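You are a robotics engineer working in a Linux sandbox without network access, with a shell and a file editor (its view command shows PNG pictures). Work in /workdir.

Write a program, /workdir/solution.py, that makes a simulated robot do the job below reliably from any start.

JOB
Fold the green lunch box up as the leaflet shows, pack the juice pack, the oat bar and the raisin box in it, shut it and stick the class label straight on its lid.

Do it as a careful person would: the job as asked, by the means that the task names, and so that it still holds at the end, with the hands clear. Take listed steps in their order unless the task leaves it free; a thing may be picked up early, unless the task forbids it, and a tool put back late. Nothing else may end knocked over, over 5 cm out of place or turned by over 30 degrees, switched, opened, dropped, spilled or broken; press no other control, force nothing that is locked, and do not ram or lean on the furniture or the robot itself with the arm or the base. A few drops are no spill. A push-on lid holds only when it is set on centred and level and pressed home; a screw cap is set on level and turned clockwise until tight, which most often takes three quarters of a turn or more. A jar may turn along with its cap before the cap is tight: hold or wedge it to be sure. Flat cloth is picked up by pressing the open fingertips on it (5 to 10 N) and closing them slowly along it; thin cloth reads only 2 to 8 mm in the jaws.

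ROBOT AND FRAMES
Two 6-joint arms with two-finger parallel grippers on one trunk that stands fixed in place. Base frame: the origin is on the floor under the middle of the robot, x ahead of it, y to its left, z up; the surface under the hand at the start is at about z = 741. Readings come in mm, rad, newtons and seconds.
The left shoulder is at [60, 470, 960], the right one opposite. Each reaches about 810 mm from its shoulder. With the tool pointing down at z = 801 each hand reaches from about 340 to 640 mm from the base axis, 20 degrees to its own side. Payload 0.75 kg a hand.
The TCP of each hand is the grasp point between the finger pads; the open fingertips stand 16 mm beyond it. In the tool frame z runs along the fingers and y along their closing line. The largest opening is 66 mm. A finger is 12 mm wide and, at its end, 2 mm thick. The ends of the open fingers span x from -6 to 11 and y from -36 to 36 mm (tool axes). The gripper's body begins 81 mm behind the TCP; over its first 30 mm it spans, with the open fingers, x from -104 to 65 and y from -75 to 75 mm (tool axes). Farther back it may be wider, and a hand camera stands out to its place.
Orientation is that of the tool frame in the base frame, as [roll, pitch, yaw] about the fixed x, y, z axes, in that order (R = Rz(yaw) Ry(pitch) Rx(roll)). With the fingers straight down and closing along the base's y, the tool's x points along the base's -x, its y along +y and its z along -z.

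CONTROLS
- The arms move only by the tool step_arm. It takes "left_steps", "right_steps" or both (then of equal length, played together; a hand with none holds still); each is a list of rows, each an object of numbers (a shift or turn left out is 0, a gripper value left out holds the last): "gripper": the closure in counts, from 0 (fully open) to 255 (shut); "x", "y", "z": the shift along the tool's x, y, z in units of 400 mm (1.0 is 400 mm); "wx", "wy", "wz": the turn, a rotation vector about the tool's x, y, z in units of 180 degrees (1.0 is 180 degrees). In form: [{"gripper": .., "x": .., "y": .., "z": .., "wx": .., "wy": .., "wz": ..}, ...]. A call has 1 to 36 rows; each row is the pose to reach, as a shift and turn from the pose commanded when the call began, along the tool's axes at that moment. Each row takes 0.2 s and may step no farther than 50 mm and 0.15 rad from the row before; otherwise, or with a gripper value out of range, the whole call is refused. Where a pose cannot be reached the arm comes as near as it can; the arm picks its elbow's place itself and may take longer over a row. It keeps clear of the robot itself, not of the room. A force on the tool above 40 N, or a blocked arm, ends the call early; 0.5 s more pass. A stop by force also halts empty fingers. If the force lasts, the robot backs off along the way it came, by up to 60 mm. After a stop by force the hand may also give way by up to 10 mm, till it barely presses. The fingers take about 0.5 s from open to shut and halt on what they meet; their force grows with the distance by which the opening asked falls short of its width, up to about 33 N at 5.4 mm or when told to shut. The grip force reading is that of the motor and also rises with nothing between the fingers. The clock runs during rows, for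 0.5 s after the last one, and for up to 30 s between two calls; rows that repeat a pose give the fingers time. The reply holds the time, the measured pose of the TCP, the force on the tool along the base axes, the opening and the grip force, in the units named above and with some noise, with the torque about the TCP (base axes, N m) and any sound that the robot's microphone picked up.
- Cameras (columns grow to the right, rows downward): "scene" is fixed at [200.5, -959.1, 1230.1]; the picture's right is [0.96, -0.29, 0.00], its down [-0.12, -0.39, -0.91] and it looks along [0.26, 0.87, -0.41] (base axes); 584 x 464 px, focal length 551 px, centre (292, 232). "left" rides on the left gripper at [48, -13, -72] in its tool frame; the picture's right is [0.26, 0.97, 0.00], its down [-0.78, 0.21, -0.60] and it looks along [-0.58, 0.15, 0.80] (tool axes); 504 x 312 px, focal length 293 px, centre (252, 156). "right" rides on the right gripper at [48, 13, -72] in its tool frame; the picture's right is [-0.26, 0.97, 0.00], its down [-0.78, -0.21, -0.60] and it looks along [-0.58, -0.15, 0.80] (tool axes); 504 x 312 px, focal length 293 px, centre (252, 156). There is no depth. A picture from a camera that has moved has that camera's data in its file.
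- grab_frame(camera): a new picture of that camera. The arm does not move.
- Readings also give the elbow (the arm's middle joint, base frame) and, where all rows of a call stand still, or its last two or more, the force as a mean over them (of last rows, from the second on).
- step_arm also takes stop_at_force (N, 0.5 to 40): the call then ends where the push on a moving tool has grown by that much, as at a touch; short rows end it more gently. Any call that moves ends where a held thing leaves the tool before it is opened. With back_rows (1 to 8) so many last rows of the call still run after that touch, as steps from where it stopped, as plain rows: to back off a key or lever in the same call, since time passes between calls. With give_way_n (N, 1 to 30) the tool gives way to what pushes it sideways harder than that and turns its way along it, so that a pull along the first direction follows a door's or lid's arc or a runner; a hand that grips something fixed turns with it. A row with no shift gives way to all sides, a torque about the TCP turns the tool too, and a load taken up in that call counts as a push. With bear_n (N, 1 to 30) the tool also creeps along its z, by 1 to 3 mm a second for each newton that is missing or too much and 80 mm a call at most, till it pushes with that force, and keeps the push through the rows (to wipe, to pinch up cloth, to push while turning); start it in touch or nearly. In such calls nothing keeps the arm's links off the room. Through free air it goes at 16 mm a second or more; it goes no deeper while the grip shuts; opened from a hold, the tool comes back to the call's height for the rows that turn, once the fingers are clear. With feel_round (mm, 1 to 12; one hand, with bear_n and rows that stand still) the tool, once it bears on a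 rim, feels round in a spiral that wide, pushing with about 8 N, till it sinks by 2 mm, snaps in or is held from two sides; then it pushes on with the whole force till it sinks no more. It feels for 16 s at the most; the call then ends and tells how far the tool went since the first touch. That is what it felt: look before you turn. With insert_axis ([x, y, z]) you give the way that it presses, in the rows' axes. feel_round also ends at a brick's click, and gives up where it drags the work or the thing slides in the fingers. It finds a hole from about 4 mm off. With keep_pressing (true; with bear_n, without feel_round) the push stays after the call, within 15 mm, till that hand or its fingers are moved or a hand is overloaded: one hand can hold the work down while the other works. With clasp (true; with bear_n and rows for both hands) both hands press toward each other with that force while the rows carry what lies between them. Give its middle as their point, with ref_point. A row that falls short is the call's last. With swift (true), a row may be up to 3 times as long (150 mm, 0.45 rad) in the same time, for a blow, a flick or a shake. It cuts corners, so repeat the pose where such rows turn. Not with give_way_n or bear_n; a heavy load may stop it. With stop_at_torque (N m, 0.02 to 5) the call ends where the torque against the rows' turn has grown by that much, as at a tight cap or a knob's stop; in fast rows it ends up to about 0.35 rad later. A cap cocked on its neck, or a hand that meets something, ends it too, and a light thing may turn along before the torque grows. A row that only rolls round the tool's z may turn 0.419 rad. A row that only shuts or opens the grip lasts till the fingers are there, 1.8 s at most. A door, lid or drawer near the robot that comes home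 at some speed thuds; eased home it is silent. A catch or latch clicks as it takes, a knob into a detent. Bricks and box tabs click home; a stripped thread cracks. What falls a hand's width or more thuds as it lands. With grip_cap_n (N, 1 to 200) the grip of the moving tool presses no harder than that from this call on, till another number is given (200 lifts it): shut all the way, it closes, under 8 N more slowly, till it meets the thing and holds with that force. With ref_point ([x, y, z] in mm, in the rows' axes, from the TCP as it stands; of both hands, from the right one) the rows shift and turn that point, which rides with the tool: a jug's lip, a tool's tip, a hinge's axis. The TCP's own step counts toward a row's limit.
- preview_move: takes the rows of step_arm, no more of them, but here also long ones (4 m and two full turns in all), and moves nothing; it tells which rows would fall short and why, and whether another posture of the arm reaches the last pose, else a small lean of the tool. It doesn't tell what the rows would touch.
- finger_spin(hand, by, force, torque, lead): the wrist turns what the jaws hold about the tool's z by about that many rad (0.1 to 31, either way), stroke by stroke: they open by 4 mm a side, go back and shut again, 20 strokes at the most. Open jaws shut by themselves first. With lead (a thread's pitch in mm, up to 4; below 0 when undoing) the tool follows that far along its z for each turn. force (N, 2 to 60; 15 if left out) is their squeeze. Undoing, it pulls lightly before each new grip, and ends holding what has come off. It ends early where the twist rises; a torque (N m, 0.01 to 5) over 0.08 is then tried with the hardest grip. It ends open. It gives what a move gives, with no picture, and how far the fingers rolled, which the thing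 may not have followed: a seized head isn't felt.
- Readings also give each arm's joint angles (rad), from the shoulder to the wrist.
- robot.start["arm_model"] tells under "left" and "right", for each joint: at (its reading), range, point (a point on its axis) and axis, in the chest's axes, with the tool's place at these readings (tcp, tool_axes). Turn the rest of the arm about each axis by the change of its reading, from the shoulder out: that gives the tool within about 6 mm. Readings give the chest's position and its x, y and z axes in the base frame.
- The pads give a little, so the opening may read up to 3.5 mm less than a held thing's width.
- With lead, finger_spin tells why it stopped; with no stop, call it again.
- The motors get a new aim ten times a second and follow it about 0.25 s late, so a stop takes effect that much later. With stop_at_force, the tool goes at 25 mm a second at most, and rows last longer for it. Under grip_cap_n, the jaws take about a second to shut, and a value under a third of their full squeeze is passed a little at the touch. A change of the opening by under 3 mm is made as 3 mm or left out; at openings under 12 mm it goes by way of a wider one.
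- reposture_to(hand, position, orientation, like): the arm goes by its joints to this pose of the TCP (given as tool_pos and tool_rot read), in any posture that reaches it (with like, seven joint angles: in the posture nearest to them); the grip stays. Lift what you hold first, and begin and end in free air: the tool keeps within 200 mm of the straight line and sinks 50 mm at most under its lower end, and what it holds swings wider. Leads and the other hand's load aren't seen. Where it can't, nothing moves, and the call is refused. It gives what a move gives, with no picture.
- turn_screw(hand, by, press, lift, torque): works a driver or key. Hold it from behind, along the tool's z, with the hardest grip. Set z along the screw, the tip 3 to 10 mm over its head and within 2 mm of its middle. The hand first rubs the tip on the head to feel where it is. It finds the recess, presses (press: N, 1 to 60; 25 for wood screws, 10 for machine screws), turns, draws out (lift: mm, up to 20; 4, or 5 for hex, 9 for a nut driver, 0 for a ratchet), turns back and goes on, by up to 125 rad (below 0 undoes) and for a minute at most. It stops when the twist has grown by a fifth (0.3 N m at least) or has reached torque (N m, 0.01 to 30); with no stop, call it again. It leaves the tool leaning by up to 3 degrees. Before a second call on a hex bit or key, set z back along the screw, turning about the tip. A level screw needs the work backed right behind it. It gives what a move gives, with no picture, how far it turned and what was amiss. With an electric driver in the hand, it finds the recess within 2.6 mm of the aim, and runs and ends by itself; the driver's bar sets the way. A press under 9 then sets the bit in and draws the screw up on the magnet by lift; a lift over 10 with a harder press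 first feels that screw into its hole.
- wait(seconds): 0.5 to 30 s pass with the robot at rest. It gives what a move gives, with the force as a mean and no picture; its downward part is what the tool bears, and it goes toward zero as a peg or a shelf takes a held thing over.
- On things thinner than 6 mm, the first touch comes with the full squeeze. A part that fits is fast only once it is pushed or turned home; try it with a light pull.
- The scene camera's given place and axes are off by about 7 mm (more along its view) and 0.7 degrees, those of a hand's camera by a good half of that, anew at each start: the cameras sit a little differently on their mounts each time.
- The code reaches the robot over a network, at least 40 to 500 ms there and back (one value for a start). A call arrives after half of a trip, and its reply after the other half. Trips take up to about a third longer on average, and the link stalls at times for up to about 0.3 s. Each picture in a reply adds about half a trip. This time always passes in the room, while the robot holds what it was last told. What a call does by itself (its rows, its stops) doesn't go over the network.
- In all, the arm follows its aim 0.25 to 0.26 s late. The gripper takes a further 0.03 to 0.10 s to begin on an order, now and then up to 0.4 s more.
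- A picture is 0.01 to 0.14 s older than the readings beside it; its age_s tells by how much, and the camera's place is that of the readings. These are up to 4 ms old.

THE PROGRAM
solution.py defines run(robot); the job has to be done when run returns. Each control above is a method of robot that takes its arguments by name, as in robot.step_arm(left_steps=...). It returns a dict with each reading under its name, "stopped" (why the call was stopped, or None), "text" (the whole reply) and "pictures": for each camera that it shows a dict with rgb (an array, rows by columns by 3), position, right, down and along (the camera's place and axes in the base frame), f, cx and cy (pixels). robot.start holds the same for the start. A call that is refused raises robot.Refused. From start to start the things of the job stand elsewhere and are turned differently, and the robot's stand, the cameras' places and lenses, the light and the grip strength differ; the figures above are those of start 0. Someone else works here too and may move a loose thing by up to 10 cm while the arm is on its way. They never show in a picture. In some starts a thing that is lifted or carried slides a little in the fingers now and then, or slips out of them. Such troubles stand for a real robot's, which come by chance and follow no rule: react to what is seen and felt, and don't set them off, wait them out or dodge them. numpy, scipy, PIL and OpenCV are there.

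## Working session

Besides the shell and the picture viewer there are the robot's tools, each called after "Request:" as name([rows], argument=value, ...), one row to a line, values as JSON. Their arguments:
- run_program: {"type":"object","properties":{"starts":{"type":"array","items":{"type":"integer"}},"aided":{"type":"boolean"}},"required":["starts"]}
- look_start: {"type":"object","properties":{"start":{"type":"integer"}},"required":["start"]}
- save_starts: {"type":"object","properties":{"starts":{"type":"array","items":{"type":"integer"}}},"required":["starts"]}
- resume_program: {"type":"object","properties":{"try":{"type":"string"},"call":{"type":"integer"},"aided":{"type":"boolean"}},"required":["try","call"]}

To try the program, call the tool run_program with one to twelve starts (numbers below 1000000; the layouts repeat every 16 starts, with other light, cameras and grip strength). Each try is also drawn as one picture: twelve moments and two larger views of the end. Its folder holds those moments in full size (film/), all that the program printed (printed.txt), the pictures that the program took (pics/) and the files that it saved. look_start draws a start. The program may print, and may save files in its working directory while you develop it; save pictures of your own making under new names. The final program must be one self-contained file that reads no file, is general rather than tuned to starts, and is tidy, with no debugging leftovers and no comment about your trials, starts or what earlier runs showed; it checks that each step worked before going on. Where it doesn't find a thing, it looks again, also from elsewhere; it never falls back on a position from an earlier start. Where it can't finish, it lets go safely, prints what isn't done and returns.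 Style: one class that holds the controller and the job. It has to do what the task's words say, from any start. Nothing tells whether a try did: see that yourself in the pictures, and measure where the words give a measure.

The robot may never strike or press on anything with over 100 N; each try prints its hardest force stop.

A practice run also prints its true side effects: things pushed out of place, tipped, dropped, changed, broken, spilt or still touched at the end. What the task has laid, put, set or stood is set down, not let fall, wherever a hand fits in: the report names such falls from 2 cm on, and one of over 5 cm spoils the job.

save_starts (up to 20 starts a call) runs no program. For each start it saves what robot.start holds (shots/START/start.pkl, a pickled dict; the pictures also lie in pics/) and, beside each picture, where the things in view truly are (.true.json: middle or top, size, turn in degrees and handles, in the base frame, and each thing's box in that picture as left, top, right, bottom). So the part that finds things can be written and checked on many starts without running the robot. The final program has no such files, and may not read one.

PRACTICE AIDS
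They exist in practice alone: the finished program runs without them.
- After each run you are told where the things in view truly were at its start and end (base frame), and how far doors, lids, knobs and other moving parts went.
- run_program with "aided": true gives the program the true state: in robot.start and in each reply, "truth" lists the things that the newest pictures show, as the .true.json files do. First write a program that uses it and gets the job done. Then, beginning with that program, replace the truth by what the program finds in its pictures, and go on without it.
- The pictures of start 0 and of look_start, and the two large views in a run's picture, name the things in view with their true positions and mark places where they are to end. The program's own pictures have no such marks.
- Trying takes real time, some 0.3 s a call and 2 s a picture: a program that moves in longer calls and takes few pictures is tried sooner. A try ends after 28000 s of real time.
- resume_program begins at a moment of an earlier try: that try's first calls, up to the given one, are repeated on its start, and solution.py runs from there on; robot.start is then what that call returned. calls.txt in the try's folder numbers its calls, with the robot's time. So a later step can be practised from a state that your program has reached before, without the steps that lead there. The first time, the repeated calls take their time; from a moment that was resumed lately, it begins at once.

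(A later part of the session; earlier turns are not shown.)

```bash
cd /workdir; cat dev/src/60_fold.py
```

```text
    # ---- Folding ----

    def across(self, name, along=0.0, flip=1, pitch=0.0, base=None):
        """Gives a maker of waypoints in the plane across a crease.

        Its point is (outward, upward) from the crease, and its lean is the direction from the
        fingertips to the wrist, counted like the crease's angle. Pitch leans the hand along the crease.
        """
        panel = self.panels[name]
        base = self.panel_poses()[panel.parent] if base is None else base
        plane = np.array([panel.out, Z])

        def waypoint(point, lean, opening, finger=0):
            back = polar(1, lean) @ plane
            origin = panel.pivot + along * panel.axis + point @ plane + 4.9 * abs(sin(pitch)) * back
            pose = frame(origin, -back * cos(pitch) - panel.axis * sin(pitch), flip * polar(1, lean + 90) @ plane)
            return self.at_tip(base @ pose, opening, finger * flip)
        return waypoint

    def carried_by(self, name):
        return [key for key, panel in self.panels.items() if self.panels[name].index in panel.chain]

    def pose_of(self, name, angles):
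        return self.panel_poses(self.bent(angles))[name]

    @staticmethod
    def spring_back(peak):
        """The angle that a crease keeps of the largest that it was bent to."""
        return 0.64 * peak - 7

    @staticmethod
    def there_and_back(pose, there, back):
        """The poses on the way through some key rows of numbers, and those on the way on through some more."""
        return [pose(*row) for row in through(*there)], [pose(*row) for row in through(there[-1], *back)]

    def grip_legs(self, name, edge, heading, flip, poses, back=(), slacks=(), axis=None, depth=17.0, opening=30.0):
        """Takes a panel by its faces at a point of its edge, with the wrist toward heading, and leads it through poses.

        With slack, the hand stays behind the panel by that angle about the axis, and only the outer fingertip pushes it.
        """
        grip = frame(vec(*edge, CARD / 2), -vec(*polar(1, heading), 0), flip * Z)
        first = poses[0] @ grip
        first[:3, 3] = apply(self.panel_poses()[name], grip[:3, 3])
        aside = first @ shift(-flip * np.clip((first[2, 3] - self.state[TABLE] - 12) / 2, 5, opening / 2) * Y)
        reach = min(depth, (aside[2, 3] - self.state[TABLE] - 4) / max(-first[2, 2], 0.01))
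        grip = grip @ shift(depth * Z)
        axis = self.panels[name].axis if axis is None else axis
        behind = shift(-CARD / 2 * Z) @ grip
        lead = [self.at_tip(pose @ turn(axis, -slack, behind[:3, 3]) @ behind, 4 + depth * sin(min(slack, 90)) + slack / 15, OUTER * flip)
                if slack else self.at_tip(pose @ grip, 0) for pose, slack in itertools.zip_longest(poses, slacks)]
        return dict(enter=[self.at_tip(aside @ shift(ahead * Z), wide, OUTER * flip)
                           for ahead, wide in ((-50, opening + 20), (-12, opening), (reach, opening))],
                    grip=[self.at_tip(blend(first @ shift(reach * Z), poses[0] @ grip, 0.7), 9), lead[0]],
                    lead=lead[1:],
                    ease=[self.at_tip(pose @ grip, 0) for pose in back],
                    leave=[self.at_tip([*poses, *back][-1] @ grip @ shift(-out * Z), wide)
                           for out, wide in ((0, 12), (0, 24), (depth + 12, 24), (depth + 55, OPEN))])

    def lead(self, legs, push=0.0):
        """Runs the legs of a grip on a panel's faces, with a push (N) where it turns back. False if the fingers missed the card."""
        self.move(legs['enter'], stride=12)
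        self.move(legs['grip'], stride=8, dwell=2)
        if not 1.0 < self.width() < 5.0:
            self.move(legs['enter'][::-1], stride=15)
            return False
        self.move(legs['lead'])
        self.move(legs['lead'][-1:] * 2, push=push)
        self.wait(SETTING_TIME)
        self.move(legs['ease'] + legs['leave'])
        return True

    def bending(self, name, plan, variants, moving=None, push=0.0, **more):
        """The stroke that takes a panel so far over that it springs back to where it is wanted."""
        def act(legs, peak, **_):
            self.expect({name: self.spring_back(peak) if self.lead(legs, push) else self.angle(name)})
        return Stroke(f'fold the {name}', plan, act, variants, moving or self.carried_by(name), **more)

    def sliding(self, places):
        """Slides the box along places by its front wall."""
        now = self.angle('front')

        def plan(angles, x, lean, flip):
            poses = [self.pose_of('front', {'front': a}) for a in spread(*angles, 6)]
            poses += list(standing(places, self.state[TABLE]) @ inv(self.footing()) @ poses[-1])
            return self.grip_legs('front', (x, -112.7), lean - 90, flip, poses, depth=24)

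        def act(legs, **_):
            if self.lead(legs):
                self.state = self.placed(places[-1])
            self.expect({'front': max(now, 45)}, 25)

        angles = [(now, max(now, 87))] if now > 50 else [(max(now, 39), 90), (62, 90), (55, 60)] if now > 16 else ()
        return Stroke('slide the box', plan, act, choices(angles=angles, x=(28, -28), lean=(0, 25, -25), flip=(1, -1)), self.panels)

    def dragging(self, places):
        """Drags the box along places under the fingertips; it cannot be turned that way."""
        def plan(y, flip):
            poses = standing(places, self.state[TABLE]) @ frame(vec(0, y, CARD), -Z, flip * X)
            return dict(enter=[self.at_tip(shift(height * Z) @ poses[0], OPEN) for height in (80, 8, 1)],
                        lead=[self.at_tip(pose, OPEN) for pose in poses],
                        leave=[self.at_tip(shift(height * Z) @ poses[-1], OPEN) for height in (5, 90)])

        def act(legs, **_):
            self.move(legs['enter'], stride=15)
            self.move(legs['lead'][:1], push=10, dwell=1)
            self.move(legs['lead'], stride=15, push=10)
            self.move(legs['leave'])
            self.state = self.placed(places[-1])
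            self.review(slide=20)

        return Stroke('drag the box', plan, act, choices(y=(30, 0), flip=(1, -1)))

    def pinching(self, name, alongs):
        """Bends a flat panel up: one finger pins the card behind the crease, the other lifts the edge."""
        dips = (2.4, 2.0, 2.8, 1.5, 2.4, 3.3, 1.0, 2.0)
        dip = dips[self.tries[f'lift the {name}'] % len(dips)]

        def plan(tilt, short=0.0, **place):
            at = self.across(name, base=self.footing(), **place)
            length, angle = self.panels[name].length, max(self.angle(name), 0)
            slant = min(angle + dip, 16)
            lean = 90 + angle - slant
            heel = vec(-4.6, CARD / 2)
            span = length * (cos(slant) - 0.06 * sin(slant)) - heel[0]
            wide = min(span + 4, OPEN)
            return dict(enter=[at(heel + polar(height, lean), lean, wide, INNER) for height in (75, 6 + length * sin(slant))],
                        touch=[at(heel + polar(1, lean), lean, wide, INNER)],
                        press=[at(heel, lean, wide, INNER)],
                        lift=[at(heel, a, span - short - 5 - 3.3 * ((a - lean + 15) // 22), INNER)
                              for a in (lean, lean, *spread(lean, 90 + tilt, 7.6))],
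                        leave=[at(heel + (0, 3), 85 + tilt, span - 4, INNER), at(heel + (0, 6), 110, wide, INNER),
                               at(heel + (15, 0) + polar(80, 110), 110, OPEN, INNER)])

        def act(legs, **variant):
            push = 22 if self.angle(name) < 5 else 16
            self.move(legs['enter'], stride=15)
            self.settle(legs['enter'][-1], 1.2)
            with contextlib.suppress(Setback):
                self.move(legs['touch'], stride=4)
                self.move(legs['press'], dwell=2, push=push)
                miss = apply(self.tool(), TIP) - apply(legs['press'][0][0], TIP)
                legs = plan(short=miss @ self.footing()[:3, :3] @ self.panels[name].out, **variant)
                self.move(legs['lift'], swing=8, push=0.8 * push)
                self.wait(SETTING_TIME / 2)
            self.move(legs['leave'])
            self.expect({name: 28}, 25, slide=6)

        return Stroke(f'lift the {name}', plan, act, choices(tilt=(50, 40), along=alongs, pitch=(0, 12, -12), flip=(1, -1)), self.carried_by(name))

    def raising_front(self):
        def plan(peak, start, x, lean, flip):
            ways = self.there_and_back(lambda angle: self.pose_of('front', {'front': angle}),
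                                       [[max(self.angle('front'), start)], [peak]], [[88]])
            return self.grip_legs('front', (x, -112.7), lean - 90, flip, *ways)

        if self.angle('front') < 19:
            return self.pinching('front', (40, -40))
        return self.bending('front', plan, choices(peak=(147, 140), start=(38, 62), x=(35, -35), lean=(0, 25, -25), flip=(1, -1)), push=20)

    def raising_back(self, side):
        """The back wall has no free edge, so it is led by an ear."""
        x, ear = SIDES[side], f'{side} back ear'

        def plan(peak, lean, flip):
            start = max(self.angle('back') + 3, 18)
            ways = self.there_and_back(lambda wall, angle: self.pose_of(ear, {'back': wall, ear: angle}),
                                       [(start, max(self.angle(ear), 64 - 1.2 * start)), (90, 5), (peak, -12)], [(85, 5)])
            return self.grip_legs(ear, (133 * x, 102), 90 - x * lean, flip, *ways, depth=22)

        if self.angle(ear) + self.angle('back') < 27:
            return self.pinching(ear, (-78 * x,))
        return self.bending('back', plan, choices(peak=(145, 142), lean=(35, 42), flip=(1, -1)), push=18,
                            swept=self.sweep(self.carried_by('lid'), [{'back': angle} for angle in range(8, 140, 6)]))

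    def turning_ear(self, name):
        """While the ear is turned, the far end of its wall is pressed on the table, so that the box does not turn along."""
        wall = self.panels[name].parent
        x, y = self.panels[name].out[0], self.panels[wall].out[1]

        def plan(peak, lean, flip):
            footing = self.footing()
            ways = self.there_and_back(
                lambda angle, upright, heel: footing @ turn(-x * Y, heel, 100 * x * X) @ inv(footing) @ self.pose_of(name, {name: angle, wall: upright}),
                [(self.angle(name), self.angle(wall), 0), (90, 80, 3), (peak, 80, 6)], [(95, 87, 2), (self.spring_back(peak), 84, 0)])
            edge = np.interp(lean, (0, 40), (131, 145)) * x, np.interp(lean, (0, 40), (103.5, 95.5)) * y
            return self.grip_legs(name, edge, y * (90 - x * lean), flip, *ways, depth=20)

        peaks, leans = ((142,), (10, 25, -5)) if wall == 'front' else ((130, 120, 110), (45, 43, 50))
        return self.bending(name, plan, choices(peak=peaks, lean=leans, flip=(1, -1)))

    def heeling(self, side):
        """Heels the tray over on the crease of a side wall, by the front ear, so that the table bends the crease."""
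        x, outer, ear = SIDES[side], self.panels[f'{side} outer'], f'{side} front ear'

        def plan(peak, lean, flip):
            footing, now = self.footing(), (self.angle('front'), self.angle(ear))
            ways = self.there_and_back(
                lambda wall, angle, heel: footing @ turn(-outer.axis, heel, outer.pivot) @ inv(footing) @ self.pose_of(ear, {'front': wall, ear: angle}),
                [(*now, 0), (90, 90, 0), (90, 90, peak)], [(90, 90, 0), (85, now[1], 0)])
            return self.grip_legs(ear, (125 * x, -107), -90 - x * lean, flip, *ways, depth=32)

        return self.bending(f'{side} outer', plan, choices(peak=(53,), lean=(0, -10), flip=(1, -1)), self.panels, push=8,
                            support=170 * x * X[None], swept=self.sweep(self.carried_by('back'), [{}], [turn(-outer.axis, a, outer.pivot) for a in range(10, 60, 6)]))

    def creasing(self, side):
        """Takes a side wall so deep that the fingers span its two upper creases, and bends the lowest one alone."""
        name = f'{side} outer'

        def plan(peak, **place):
            at, angle, rest = self.across(name, **place), self.angle(name), self.spring_back(peak) + 2
            lean = max(angle + 3, 28)

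            def under(depth, gap):
                return at(np.maximum(polar(123, angle) - polar(depth, lean) - polar(gap, lean + 90), 1), lean, OPEN, OUTER)

            def holding(angle, opening=0, radius=45):
                return at(polar(radius, angle), angle, opening)

            return dict(enter=[under(-45, 8), under(-8, 14), under(78, np.clip(angle - 15, 5, 14))],
                        grip=[holding(lean + 7, 6), holding(lean + 7)],
                        lead=[holding(a) for a in spread(lean + 7, peak, 6)],
                        ease=[holding(a) for a in spread(peak, rest, 6)],
                        leave=[holding(rest, 14), holding(rest, 36), holding(rest, 36, 135), holding(rest, OPEN, 175)])

        x = SIDES[side]
        return self.bending(name, plan, choices(peak=(94,), along=(6 * x,), pitch=(0, 10 * x), flip=(1, -1)))

    def rolling(self, side):
        """Curls a side wall up by its edge, pushes it down inside with one fingertip, and squeezes and leans it into its slots.

        On the way the push passes from the outer fingertip to the inner one. Meanwhile the jaws move alone and drag the box inward,
        which keeps the wall up.
        """
        names = [f'{side} {part}' for part in ('outer', 'top', 'inner')]
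        x, inner = SIDES[side], names[-1]

        def plan(pitch, flip):
            keys = np.vstack([through((66, 4, 4, 0), (88, 17, 15, 0), (85, 38, 17, 0)),
                              through((85, 56, 24, 25), (87, 54, 36, 100), spacing=25)])
            legs = self.grip_legs(inner, (221 * x, 0), 90 - x * (90 + pitch), flip,
                                  [self.pose_of(inner, dict(zip(names, key))) for key in keys], slacks=keys[:, 3], depth=27)
            del legs['leave']
            at = self.across(names[0], 0, flip, x * pitch, self.footing() @ shift(-30 * x * X))
            low = self.across(names[0], 6 * x, flip, x * (pitch + 4), self.footing() @ shift(-30 * x * X))

            def pushing(slope, out):
                tip = vec(-4, 63.5) + polar(out, 180 + slope)
                return at(tip, 88, 4 - tip[0], INNER)

            return dict(legs, swap=[at(vec(-20, 64), 77, 0), at(vec(-22, 63.5), 104, 0), at(vec(-47, 63), 104, OPEN, INNER),
                                    at(vec(-47, 59), 82, OPEN, INNER), at(vec(-50, 51), 86, OPEN, INNER)],
                        push=[pushing(22, 40), pushing(40, 44), pushing(55, 46)],
                        squeeze=[at(vec(-3.4, 18), 90, 0)],
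                        regrip=[low(vec(-4, 16), 90, opening) for opening in (14, 0)],
                        lean=[(low(vec(-8, 16), 90 + lean, 8 + 40 * sin(lean), INNER)[0], 0) for lean in np.arange(4, 37, 3.5)],
                        leave=[low(vec(4, height), 90, OPEN, OUTER) for height in (22, 110)])

        def act(legs, **_):
            clicks = self.clicks
            self.move(legs['enter'], stride=12)
            self.move(legs['grip'], stride=8, dwell=2)
            held = sum(opening == 0 for _, opening in legs['lead'])
            self.move(legs['lead'][:held])
            self.bear_down(legs['lead'][held:] + legs['swap'] + legs['push'], 14, stride=8, swing=5, dwell=1)
            self.insist(legs['squeeze'], stride=8, dwell=3, push=10)
            for _ in range(40):
                if self.width() > 10:
                    self.wait(5)
            if 6 < self.width() < 10:
                self.insist(legs['regrip'], dwell=2)
                self.insist(legs['regrip'][-1:], dwell=3, push=20)
                for i, (pose, _) in enumerate(legs['lean']):
                    latched = self.clicks >= clicks + 2
                    self.insist([(pose, 0)], swing=0.1, push=21 + 1.2 * i)
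                    if latched:
                        break
                self.insist([(pose, self.width() + 20)], dwell=3, push=self.push / 2)
            self.insist(legs['leave'])
            if self.clicks >= clicks + 2:
                self.done.add(side)
                self.state = self.bent({name: 89 for name in names + ['front', 'back', f'{side} front ear', f'{side} back ear']})
            self.state[:3] = apply(self.footing(), -30 * x * X)
            self.review([(['front'], 60, 92), (['back'], 60, 92)], slide=15)

        return Stroke(f'lock the {side} wall', plan, act, choices(pitch=(22, 26), flip=(x, -x)), names + ['front'])

    def tray_strokes(self):
        """The strokes that can come next in folding the tray."""
        if self.angle('front') < 50 and self.angle('back') < 40:
            return [self.raising_front()]
        if self.angle('back') < 40:
            return [self.raising_back(side) for side in SIDES if self.angle(f'{side} back ear') > max(self.angle(f'{s} back ear') for s in SIDES) - 10]
        strokes = []
        for side in SIDES:
            ears = [name for name in (f'{side} front ear', f'{side} back ear') if self.angle(name) < 52]
            if ears:
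                strokes += map(self.turning_ear, ears)
            elif self.angle(f'{side} outer') < 33:
                strokes.append(self.heeling(side) if self.angle(f'{side} outer') < 15 else self.creasing(side))
        return strokes or [self.rolling(side) for side in SIDES if side not in self.done]

    def righting(self):
        """Nudges the back wall upright by the flap; let go slowly, it stays some degrees steeper for a while."""
        def plan(x, lean, flip):
            grip = frame(vec(x, 250, 0), -vec(*polar(1, 90 - np.sign(x) * lean), 0), flip * Z)
            low, high = (self.pose_of('flap', {'back': angle}) @ grip for angle in (self.angle('back') - 7, 84))
            low[:3, :3] = high[:3, :3] = blend(low, high, 0.5)[:3, :3]
            out = self.at_tip(low @ shift(-70 * Z), OPEN, OUTER * flip)
            low, high = (self.at_tip(pose, OPEN, OUTER * flip) for pose in (low, high))
            return dict(enter=[out, low], lead=[high, low], leave=[out])

        def act(legs, **_):
            self.move(legs['enter'])
            self.move(legs['lead'], stride=14)
            self.move(legs['leave'])
            self.state = self.bent({'back': 70})

        return Stroke('right the back wall', plan, act, choices(x=(55, -55), lean=(0, 35, 70), flip=(1, -1)), self.carried_by('back'))

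    def sweep(self, names, angles, poses=(np.eye(4),)):
        """Points (in the box frame) that these panels pass, with the creases at each of the angles and the box at each of the poses."""
        others = set(self.panels) - set(names)
        points = apply(inv(self.footing()), np.vstack([self.cloud(self.box_bodies(self.bent(some), others)) for some in angles]))
        return thinned(np.vstack([apply(pose, points) for pose in poses]), 16)
```

```bash
cd /workdir; cat dev/src/10_arm.py dev/src/20_world.py
```

```text
    # ---- Kinematics and motion ----

    @staticmethod
    def links(hand, q):
        """Poses of the waist, upper arm, forearm, rolled forearm, wrist and tool."""
        q = np.degrees(q)
        offset = np.degrees(ELBOW_OFFSET)
        waist = shift(SHOULDER[hand]) @ turn(Z, q[0])
        upper = waist @ turn(Y, q[1] + offset)
        fore = upper @ shift(UPPER_ARM * Z) @ turn(Y, q[2] - offset)
        rolled = fore @ shift(FOREARM * Z) @ turn(Z, q[3])
        wrist = rolled @ turn(Y, q[4])
        return waist, upper, fore, rolled, wrist, wrist @ shift(HAND * Z) @ turn(Z, q[5])

    def forward(self, hand, q):
        return self.links(hand, q)[-1]

    @staticmethod
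    def inverse(hand, poses, bend):
        """Joint angles for each pose, with the wrist bent down (bend = 1) or up (-1)."""
        poses = np.asarray(poses)
        x, y, z = np.moveaxis(poses[..., :3, 3] - HAND * poses[..., :3, 2] - SHOULDER[hand], -1, 0)
        waist = np.arctan2(y, x)
        elbow = np.arccos(np.clip((x * x + y * y + z * z - UPPER_ARM ** 2 - FOREARM ** 2) / (2 * UPPER_ARM * FOREARM), -1, 1))
        shoulder = np.arctan2(np.hypot(x, y), z) - np.arctan2(FOREARM * np.sin(elbow), UPPER_ARM + FOREARM * np.cos(elbow))
        x, y, z = np.moveaxis(poses[..., :3, :3], (-2, -1), (0, 1))
        x, y = x * np.cos(waist) + y * np.sin(waist), y * np.cos(waist) - x * np.sin(waist)
        x, z = x * np.cos(shoulder + elbow) - z * np.sin(shoulder + elbow), z * np.cos(shoulder + elbow) + x * np.sin(shoulder + elbow)
        return np.stack([waist, shoulder - ELBOW_OFFSET, elbow + ELBOW_OFFSET, np.arctan2(bend * y[2], bend * x[2]),
                         bend * np.arccos(np.clip(z[2], -1, 1)), np.arctan2(bend * z[1], -bend * z[0])], -1)

    @staticmethod
    def joint_room(qs):
        """How far (rad) a run of postures keeps from the joints' ends, from a straight wrist and from a jump."""
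        room = np.minimum(np.minimum(qs - JOINT_LOW, JOINT_HIGH - qs), np.abs(qs[..., 4:5]) - 0.2).min((-2, -1))
        return np.minimum(room, 0.8 - np.abs(np.diff(qs, axis=-2)).max((-2, -1), initial=0))

    @staticmethod
    def lag(q, direction):
        """How far the soft joints stay behind their aim, by friction and by the arm's weight."""
        _, upper, fore, rolled, _, tool = LunchBoxJob.links('left', np.r_[0, q[1:]])
        hand = np.cross(tool[:3, :3] @ vec(-10, 0, 85), -0.00736 * Z)
        elbow = hand[1] + 0.01128 * (rolled[0, 3] - fore[0, 3])
        shoulder = elbow + 0.0207 * (fore[0, 3] - upper[0, 3])
        sag = vec(0, 2.89 * shoulder, 2.03 * elbow, 15 * hand @ fore[:3, 2], 10 * hand @ rolled[:3, 1], 40 * hand @ tool[:3, 2])
        return (direction * vec(2.5, 3.6 + 1.5 * abs(shoulder), 5.5, 2.5, 4, 2.5) - sag) / 1000

    def offsets(self, hand):
        """The true joint angles less their readings."""
        return np.radians(self.state[BLOCK[hand]:BLOCK[hand] + 6])

    def read_pose(self, hand):
        pose = shift(self.reply[hand + '_tool_pos'])
        pose[:3, :3] = Rotation.from_euler('xyz', self.reply[hand + '_tool_rot']).as_matrix()
        return pose

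    def read_joints(self, hand):
        return np.delete(np.array(self.reply[hand + '_joint angles'], float), 2) * JOINT_SIGN[hand]

    def posture(self, hand):
        return self.read_joints(hand) + self.offsets(hand)

    def tool(self):
        """Where the working hand truly is."""
        return self.forward(self.hand, self.posture(self.hand))

    def width(self):
        return self.reply[self.hand + '_gripper_width']

    def note(self, reply):
        self.reply = reply
        self.clicks += sum(line.count('click') for line in reply['text'].splitlines() if line.startswith('heard'))

    def reposture(self, hand, q):
        pose = self.forward(hand, q)
        self.note(self.robot.reposture_to(
            hand=hand, position=pose[:3, 3].tolist(), like=np.insert(q * JOINT_SIGN[hand], 2, 0).tolist(),
            orientation=Rotation.from_matrix(pose[:3, :3]).as_euler('xyz').tolist()))
        self.command[hand], self.aim[hand] = pose, self.read_joints(hand)
        self.adrift.discard(hand)

    def drive(self, hand, qs, openings, **options):
        """Runs a hand through postures (as read), one a row, aiming ahead by the joints' lag."""
        poses = []
        for q in qs:
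            self.friction[hand] = np.clip(self.friction[hand] + (q - self.aim[hand]) / 0.001, -1, 1)
            self.aim[hand] = q
            poses.append(self.forward(hand, q + self.lag(q, self.friction[hand])))
        poses, openings = self.rows([(self.command[hand], self.opening[hand])] + list(zip(poses, openings)),
                                    *(1 + 2 * options.get('swift', False)) * vec(49, 8.4))
        openings = self.in_steps(self.opening[hand], openings)
        for first in range(0, len(poses), 36):
            base, rows = self.command[hand], []
            for pose, opening in zip(poses[first:first + 36], openings[first:]):
                values = np.r_[apply(inv(base), pose[:3, 3]) / 400, turn_between(base, pose) / 180,
                               np.clip(255 * (1 - opening / OPEN), 0, 255)]
                rows.append(dict(zip(('x', 'y', 'z', 'wx', 'wy', 'wz', 'gripper'), values.tolist())))
            self.note(self.robot.step_arm(**{hand + '_steps': rows}, **options))
            self.command[hand], self.opening[hand] = pose, opening
            if self.reply['stopped']:
                self.command[hand], self.aim[hand] = self.read_pose(hand), self.read_joints(hand)
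                self.push = 0.0
                self.adrift.add(hand)
                raise (Slipped if 'left the tool' in self.reply['stopped'] else Setback)(self.reply['stopped'])

    @staticmethod
    def rows(waypoints, stride=32.0, swing=6.0):
        """Cuts the way between (pose, opening) waypoints into rows; the first waypoint is left out."""
        poses, openings = [], []
        for (a, wide_a), (b, wide_b) in zip(waypoints, waypoints[1:]):
            n = int(np.ceil(max(norm(b[:3, 3] - a[:3, 3]) / stride, norm(turn_between(a, b)) / swing,
                                abs(wide_b - wide_a) / min(stride, 22), 0.01)))
            for share in np.arange(1, n + 1) / n:
                poses.append(blend(a, b, share))
                openings.append(wide_a + share * (wide_b - wide_a))
        return poses, openings

    def move(self, waypoints, stride=32.0, swing=6.0, dwell=0, push=0.0, **options):
        """Moves the working hand through (true pose, opening) waypoints; by the last it presses down with push (N)."""
        hand = self.hand
        q = self.aim[hand] + self.offsets(hand)
        q -= self.push * self.give(q)
        poses, openings = self.rows([(self.forward(hand, q), self.opening[hand])] + list(waypoints), stride, swing)
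        qs = self.inverse(hand, poses + poses[-1:] * dwell, np.sign(q[4]))
        if self.joint_room(np.vstack([q, qs])) < -0.1:
            raise Setback('the hand cannot follow the way')
        qs += [force * self.give(q) for q, force in zip(qs, np.linspace(push and self.push, push, len(qs) + 1)[1:])]
        self.push = push
        self.drive(hand, qs - self.offsets(hand), openings + openings[-1:] * dwell, **options)

    def insist(self, waypoints, **how):
        """A move in which card may slide out from between the fingers."""
        for waypoint in waypoints:
            for _ in range(6):
                with contextlib.suppress(Slipped):
                    self.move([waypoint], **how)
                    break

    def settle(self, waypoint, tolerance=1.0):
        """Takes out what is left of the servo error at a waypoint in free air."""
        for _ in range(4):
            if np.abs(apply(self.tool(), TIP) - apply(waypoint[0], TIP)).max() < tolerance:
                return
            self.aim[self.hand] = self.read_joints(self.hand)
            self.move([waypoint])

    def give(self, q):
        """How far the joints yield to one newton on the fingertips from below."""
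        links = self.links(self.hand, q)
        tip = apply(links[-1], TIP)
        return SOFTNESS * [np.cross(tip - link[:3, 3], -Z) @ link[:3, axis] for link, axis in zip(links, JOINT_AXES)]

    @staticmethod
    def in_steps(present, openings):
        """The gripper makes no change under 3 mm, so it is led to its last opening in larger ones."""
        result = [openings[-1]]
        for opening in openings[-2::-1]:
            change = opening - result[0]
            result.insert(0, result[0] if abs(change) < 1.7 else result[0] + np.sign(change) * max(abs(change), 3.3))
        for i, opening in enumerate(result):
            if abs(opening - present) >= 3 or opening in (0, OPEN):
                break
            result[i] = present
        return result

    def bear_down(self, waypoints, most, **how):
        """A move against springy card, with as much push (N) as it takes to keep the fingertips at their height."""
        for waypoint in waypoints:
            push = self.push
            self.insist([waypoint], push=push, **how)
            q = self.posture(self.hand)
            height, lowered = (apply(self.forward(self.hand, q + force * self.give(q)), TIP)[2] for force in (0, 1))
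            miss = height - apply(waypoint[0], TIP)[2]
            wanted = np.clip(push + miss / (height - lowered), 0, most)
            if abs(miss) > 2.5 and wanted != push:
                self.insist([waypoint], push=wanted)

    def wait(self, seconds):
        self.note(self.robot.wait(seconds=seconds))

    # ---- The shapes of the robot, the box and the other things ----

    def build_robot(self):
        finger = np.vstack([corners((-2.4, 7.4), (0, 2), (16,)), corners((-26, 38), (5, 27), (-42, -70))])
        self.fingers = {side: solid(finger * vec(1, side, 1)) for side in (-1, 1)}
        self.gripper = [solid(corners((-22, 28), (-75, 75), (-100, -68))),
                        solid(corners((-40, 30), (-32, 32), (-200, -95))),
                        solid(np.array([(x, y, z) for y in (-24, 24) for x, z in
                                        ((-40, -136), (-40, -118), (-63, -96), (-105, -113), (-94, -138))], float))]
        self.lens = {hand: solid(corners((33, 65), (y - 14, y + 14), (-92, -64))) for hand, y in zip(HANDS, (-13, 13))}
        self.upper_arm = solid(corners((-65, 35), (-40, 40), (140, UPPER_ARM + 25)), 25)
        self.forearm = solid(corners((-28, 28), (-36, 36), (-FOREARM, 22)), 25)
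        self.plate = solid(corners((-100, 172), (-592, 592), (790, 836)), 18)
        self.pedestal = solid(corners((-75, 75), (-75, 75), (-125, 20)), 25)

    def build_blank(self):
        self.panels = {}
        for name, (parent, out, distance, half) in MIDDLE_PANELS.items():
            self.add_panel(name, parent, out, distance, half + [(-x, y) for x, y in half[::-1] if x])
        for side, sign in SIDES.items():
            for name, (parent, out, distance, outline) in SIDE_PANELS.items():
                parent = parent if parent in MIDDLE_PANELS else f'{side} {parent}'
                self.add_panel(f'{side} {name}', parent, sign * out, distance, [(sign * x, y) for x, y in outline[::sign]])
        for name, panel in self.panels.items():
            joined = [other for key, other in self.panels.items() if key == panel.parent or other.parent == name]
            panel.cut = np.array([all(cv2.pointPolygonTest(other.outline, tuple(point[:2]), False) < 0 for other in joined)
                                  for point in panel.rim + 2.5 * panel.outward])

    def add_panel(self, name, parent, out, distance, outline):
        flat = np.c_[outline, np.zeros(len(outline))]
        rim, outward = [], []
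        for a, b in zip(flat, np.roll(flat, -1, axis=0)):
            for share in spread(0, 1, 5 / norm(b - a))[1:-1]:
                rim.append(a + share * (b - a))
                outward.append(np.cross(unit(b - a), Z))
        index = CREASES.start + len(self.panels) - 1
        self.panels[name] = SimpleNamespace(
            parent=parent, index=index, chain=self.panels[parent].chain + [index] if parent else [],
            out=out, axis=np.cross(out, Z), pivot=out * distance + CARD / 2 * Z, length=(flat @ out).max() - distance,
            outline=np.float32(outline), rim=np.array(rim), outward=np.array(outward),
            body=solid(np.vstack([flat, flat + CARD * Z]), 10))

    def angle(self, name):
        return self.state[self.panels[name].index]

    def bent(self, angles):
        """The estimate with some creases at other angles."""
        state = self.state.copy()
        for name, angle in angles.items():
            state[self.panels[name].index] = angle
        return state

    def panel_poses(self, state=None):
        """For each panel, the pose that takes it from the flat blank to where it is."""
        state = self.state if state is None else state
        poses = {}
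        for name, panel in self.panels.items():
            if panel.parent:
                poses[name] = poses[panel.parent] @ turn(panel.axis, state[panel.index], panel.pivot)
            else:
                poses[name] = self.footing(state) @ turn(-X, state[TIPPED], self.panels['back'].pivot)
        return poses

    def footing(self, state=None):
        """The box frame as it is with the floor on the table."""
        state = self.state if state is None else state
        return shift(state[:3]) @ turn(Z, state[YAW])

    def box_bodies(self, state=None, without=()):
        return [(self.panels[name].body, pose) for name, pose in self.panel_poses(state).items() if name not in without]

    def hand_bodies(self, hand, tool):
        return [(body, tool) for body in [self.lens[hand]] + self.gripper]

    def finger_bodies(self, tool, opening):
        return [(body, tool @ shift(side * opening / 2 * Y)) for side, body in self.fingers.items()]

    def arm_bodies(self, hand, q, opening=None):
        """The lens, the gripper and the arm, and with an opening the fingers too."""
        _, upper, _, rolled, _, tool = self.links(hand, q)
        bodies = self.hand_bodies(hand, tool) + [(self.forearm, rolled), (self.upper_arm, upper)]
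        return bodies if opening is None else bodies + self.finger_bodies(tool, opening)

    def room_bodies(self, without=()):
        """The robot's stand and all things but the box."""
        return [(self.plate, np.eye(4))] + [(thing.body, thing.pose) for name, thing in self.things.items() if name not in without]

    @staticmethod
    def cloud(bodies):
        return np.vstack([np.zeros((0, 3))] + [apply(pose, body.cloud) for body, pose in bodies])

    @staticmethod
    def gap(bodies, points, enough=30.0):
        """The least distance, up to enough, from the points to the bodies; below zero inside them."""
        for body, pose in bodies:
            local = (points - pose[:3, 3]) @ pose[:3, :3]
            near = local[((local > body.corners.min(0) - abs(enough)) & (local < body.corners.max(0) + abs(enough))).all(1)]
            if len(near):
                enough = min(enough, (near @ body.planes[:, :3].T + body.planes[:, 3]).max(1).min())
        return enough

    @staticmethod
    def hidden(eye, points, bodies, margin=0.0):
        """Which of the points lie behind one of the bodies, grown by a margin."""
        result = np.zeros(len(points), bool)
        for body, pose in bodies:
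            normals = body.planes[:, :3] @ pose[:3, :3].T
            height = (normals @ (eye - pose[:3, 3]) + body.planes[:, 3] - margin)[:, None]
            rate = normals @ (points - eye).T
            crossing = -height / np.where(rate == 0, 1e-9, rate)
            enter = np.where(rate < 0, crossing, 0).max(0, initial=0)
            result |= enter < np.where(rate >= 0, crossing, 1).min(0, initial=1)
        return result
```

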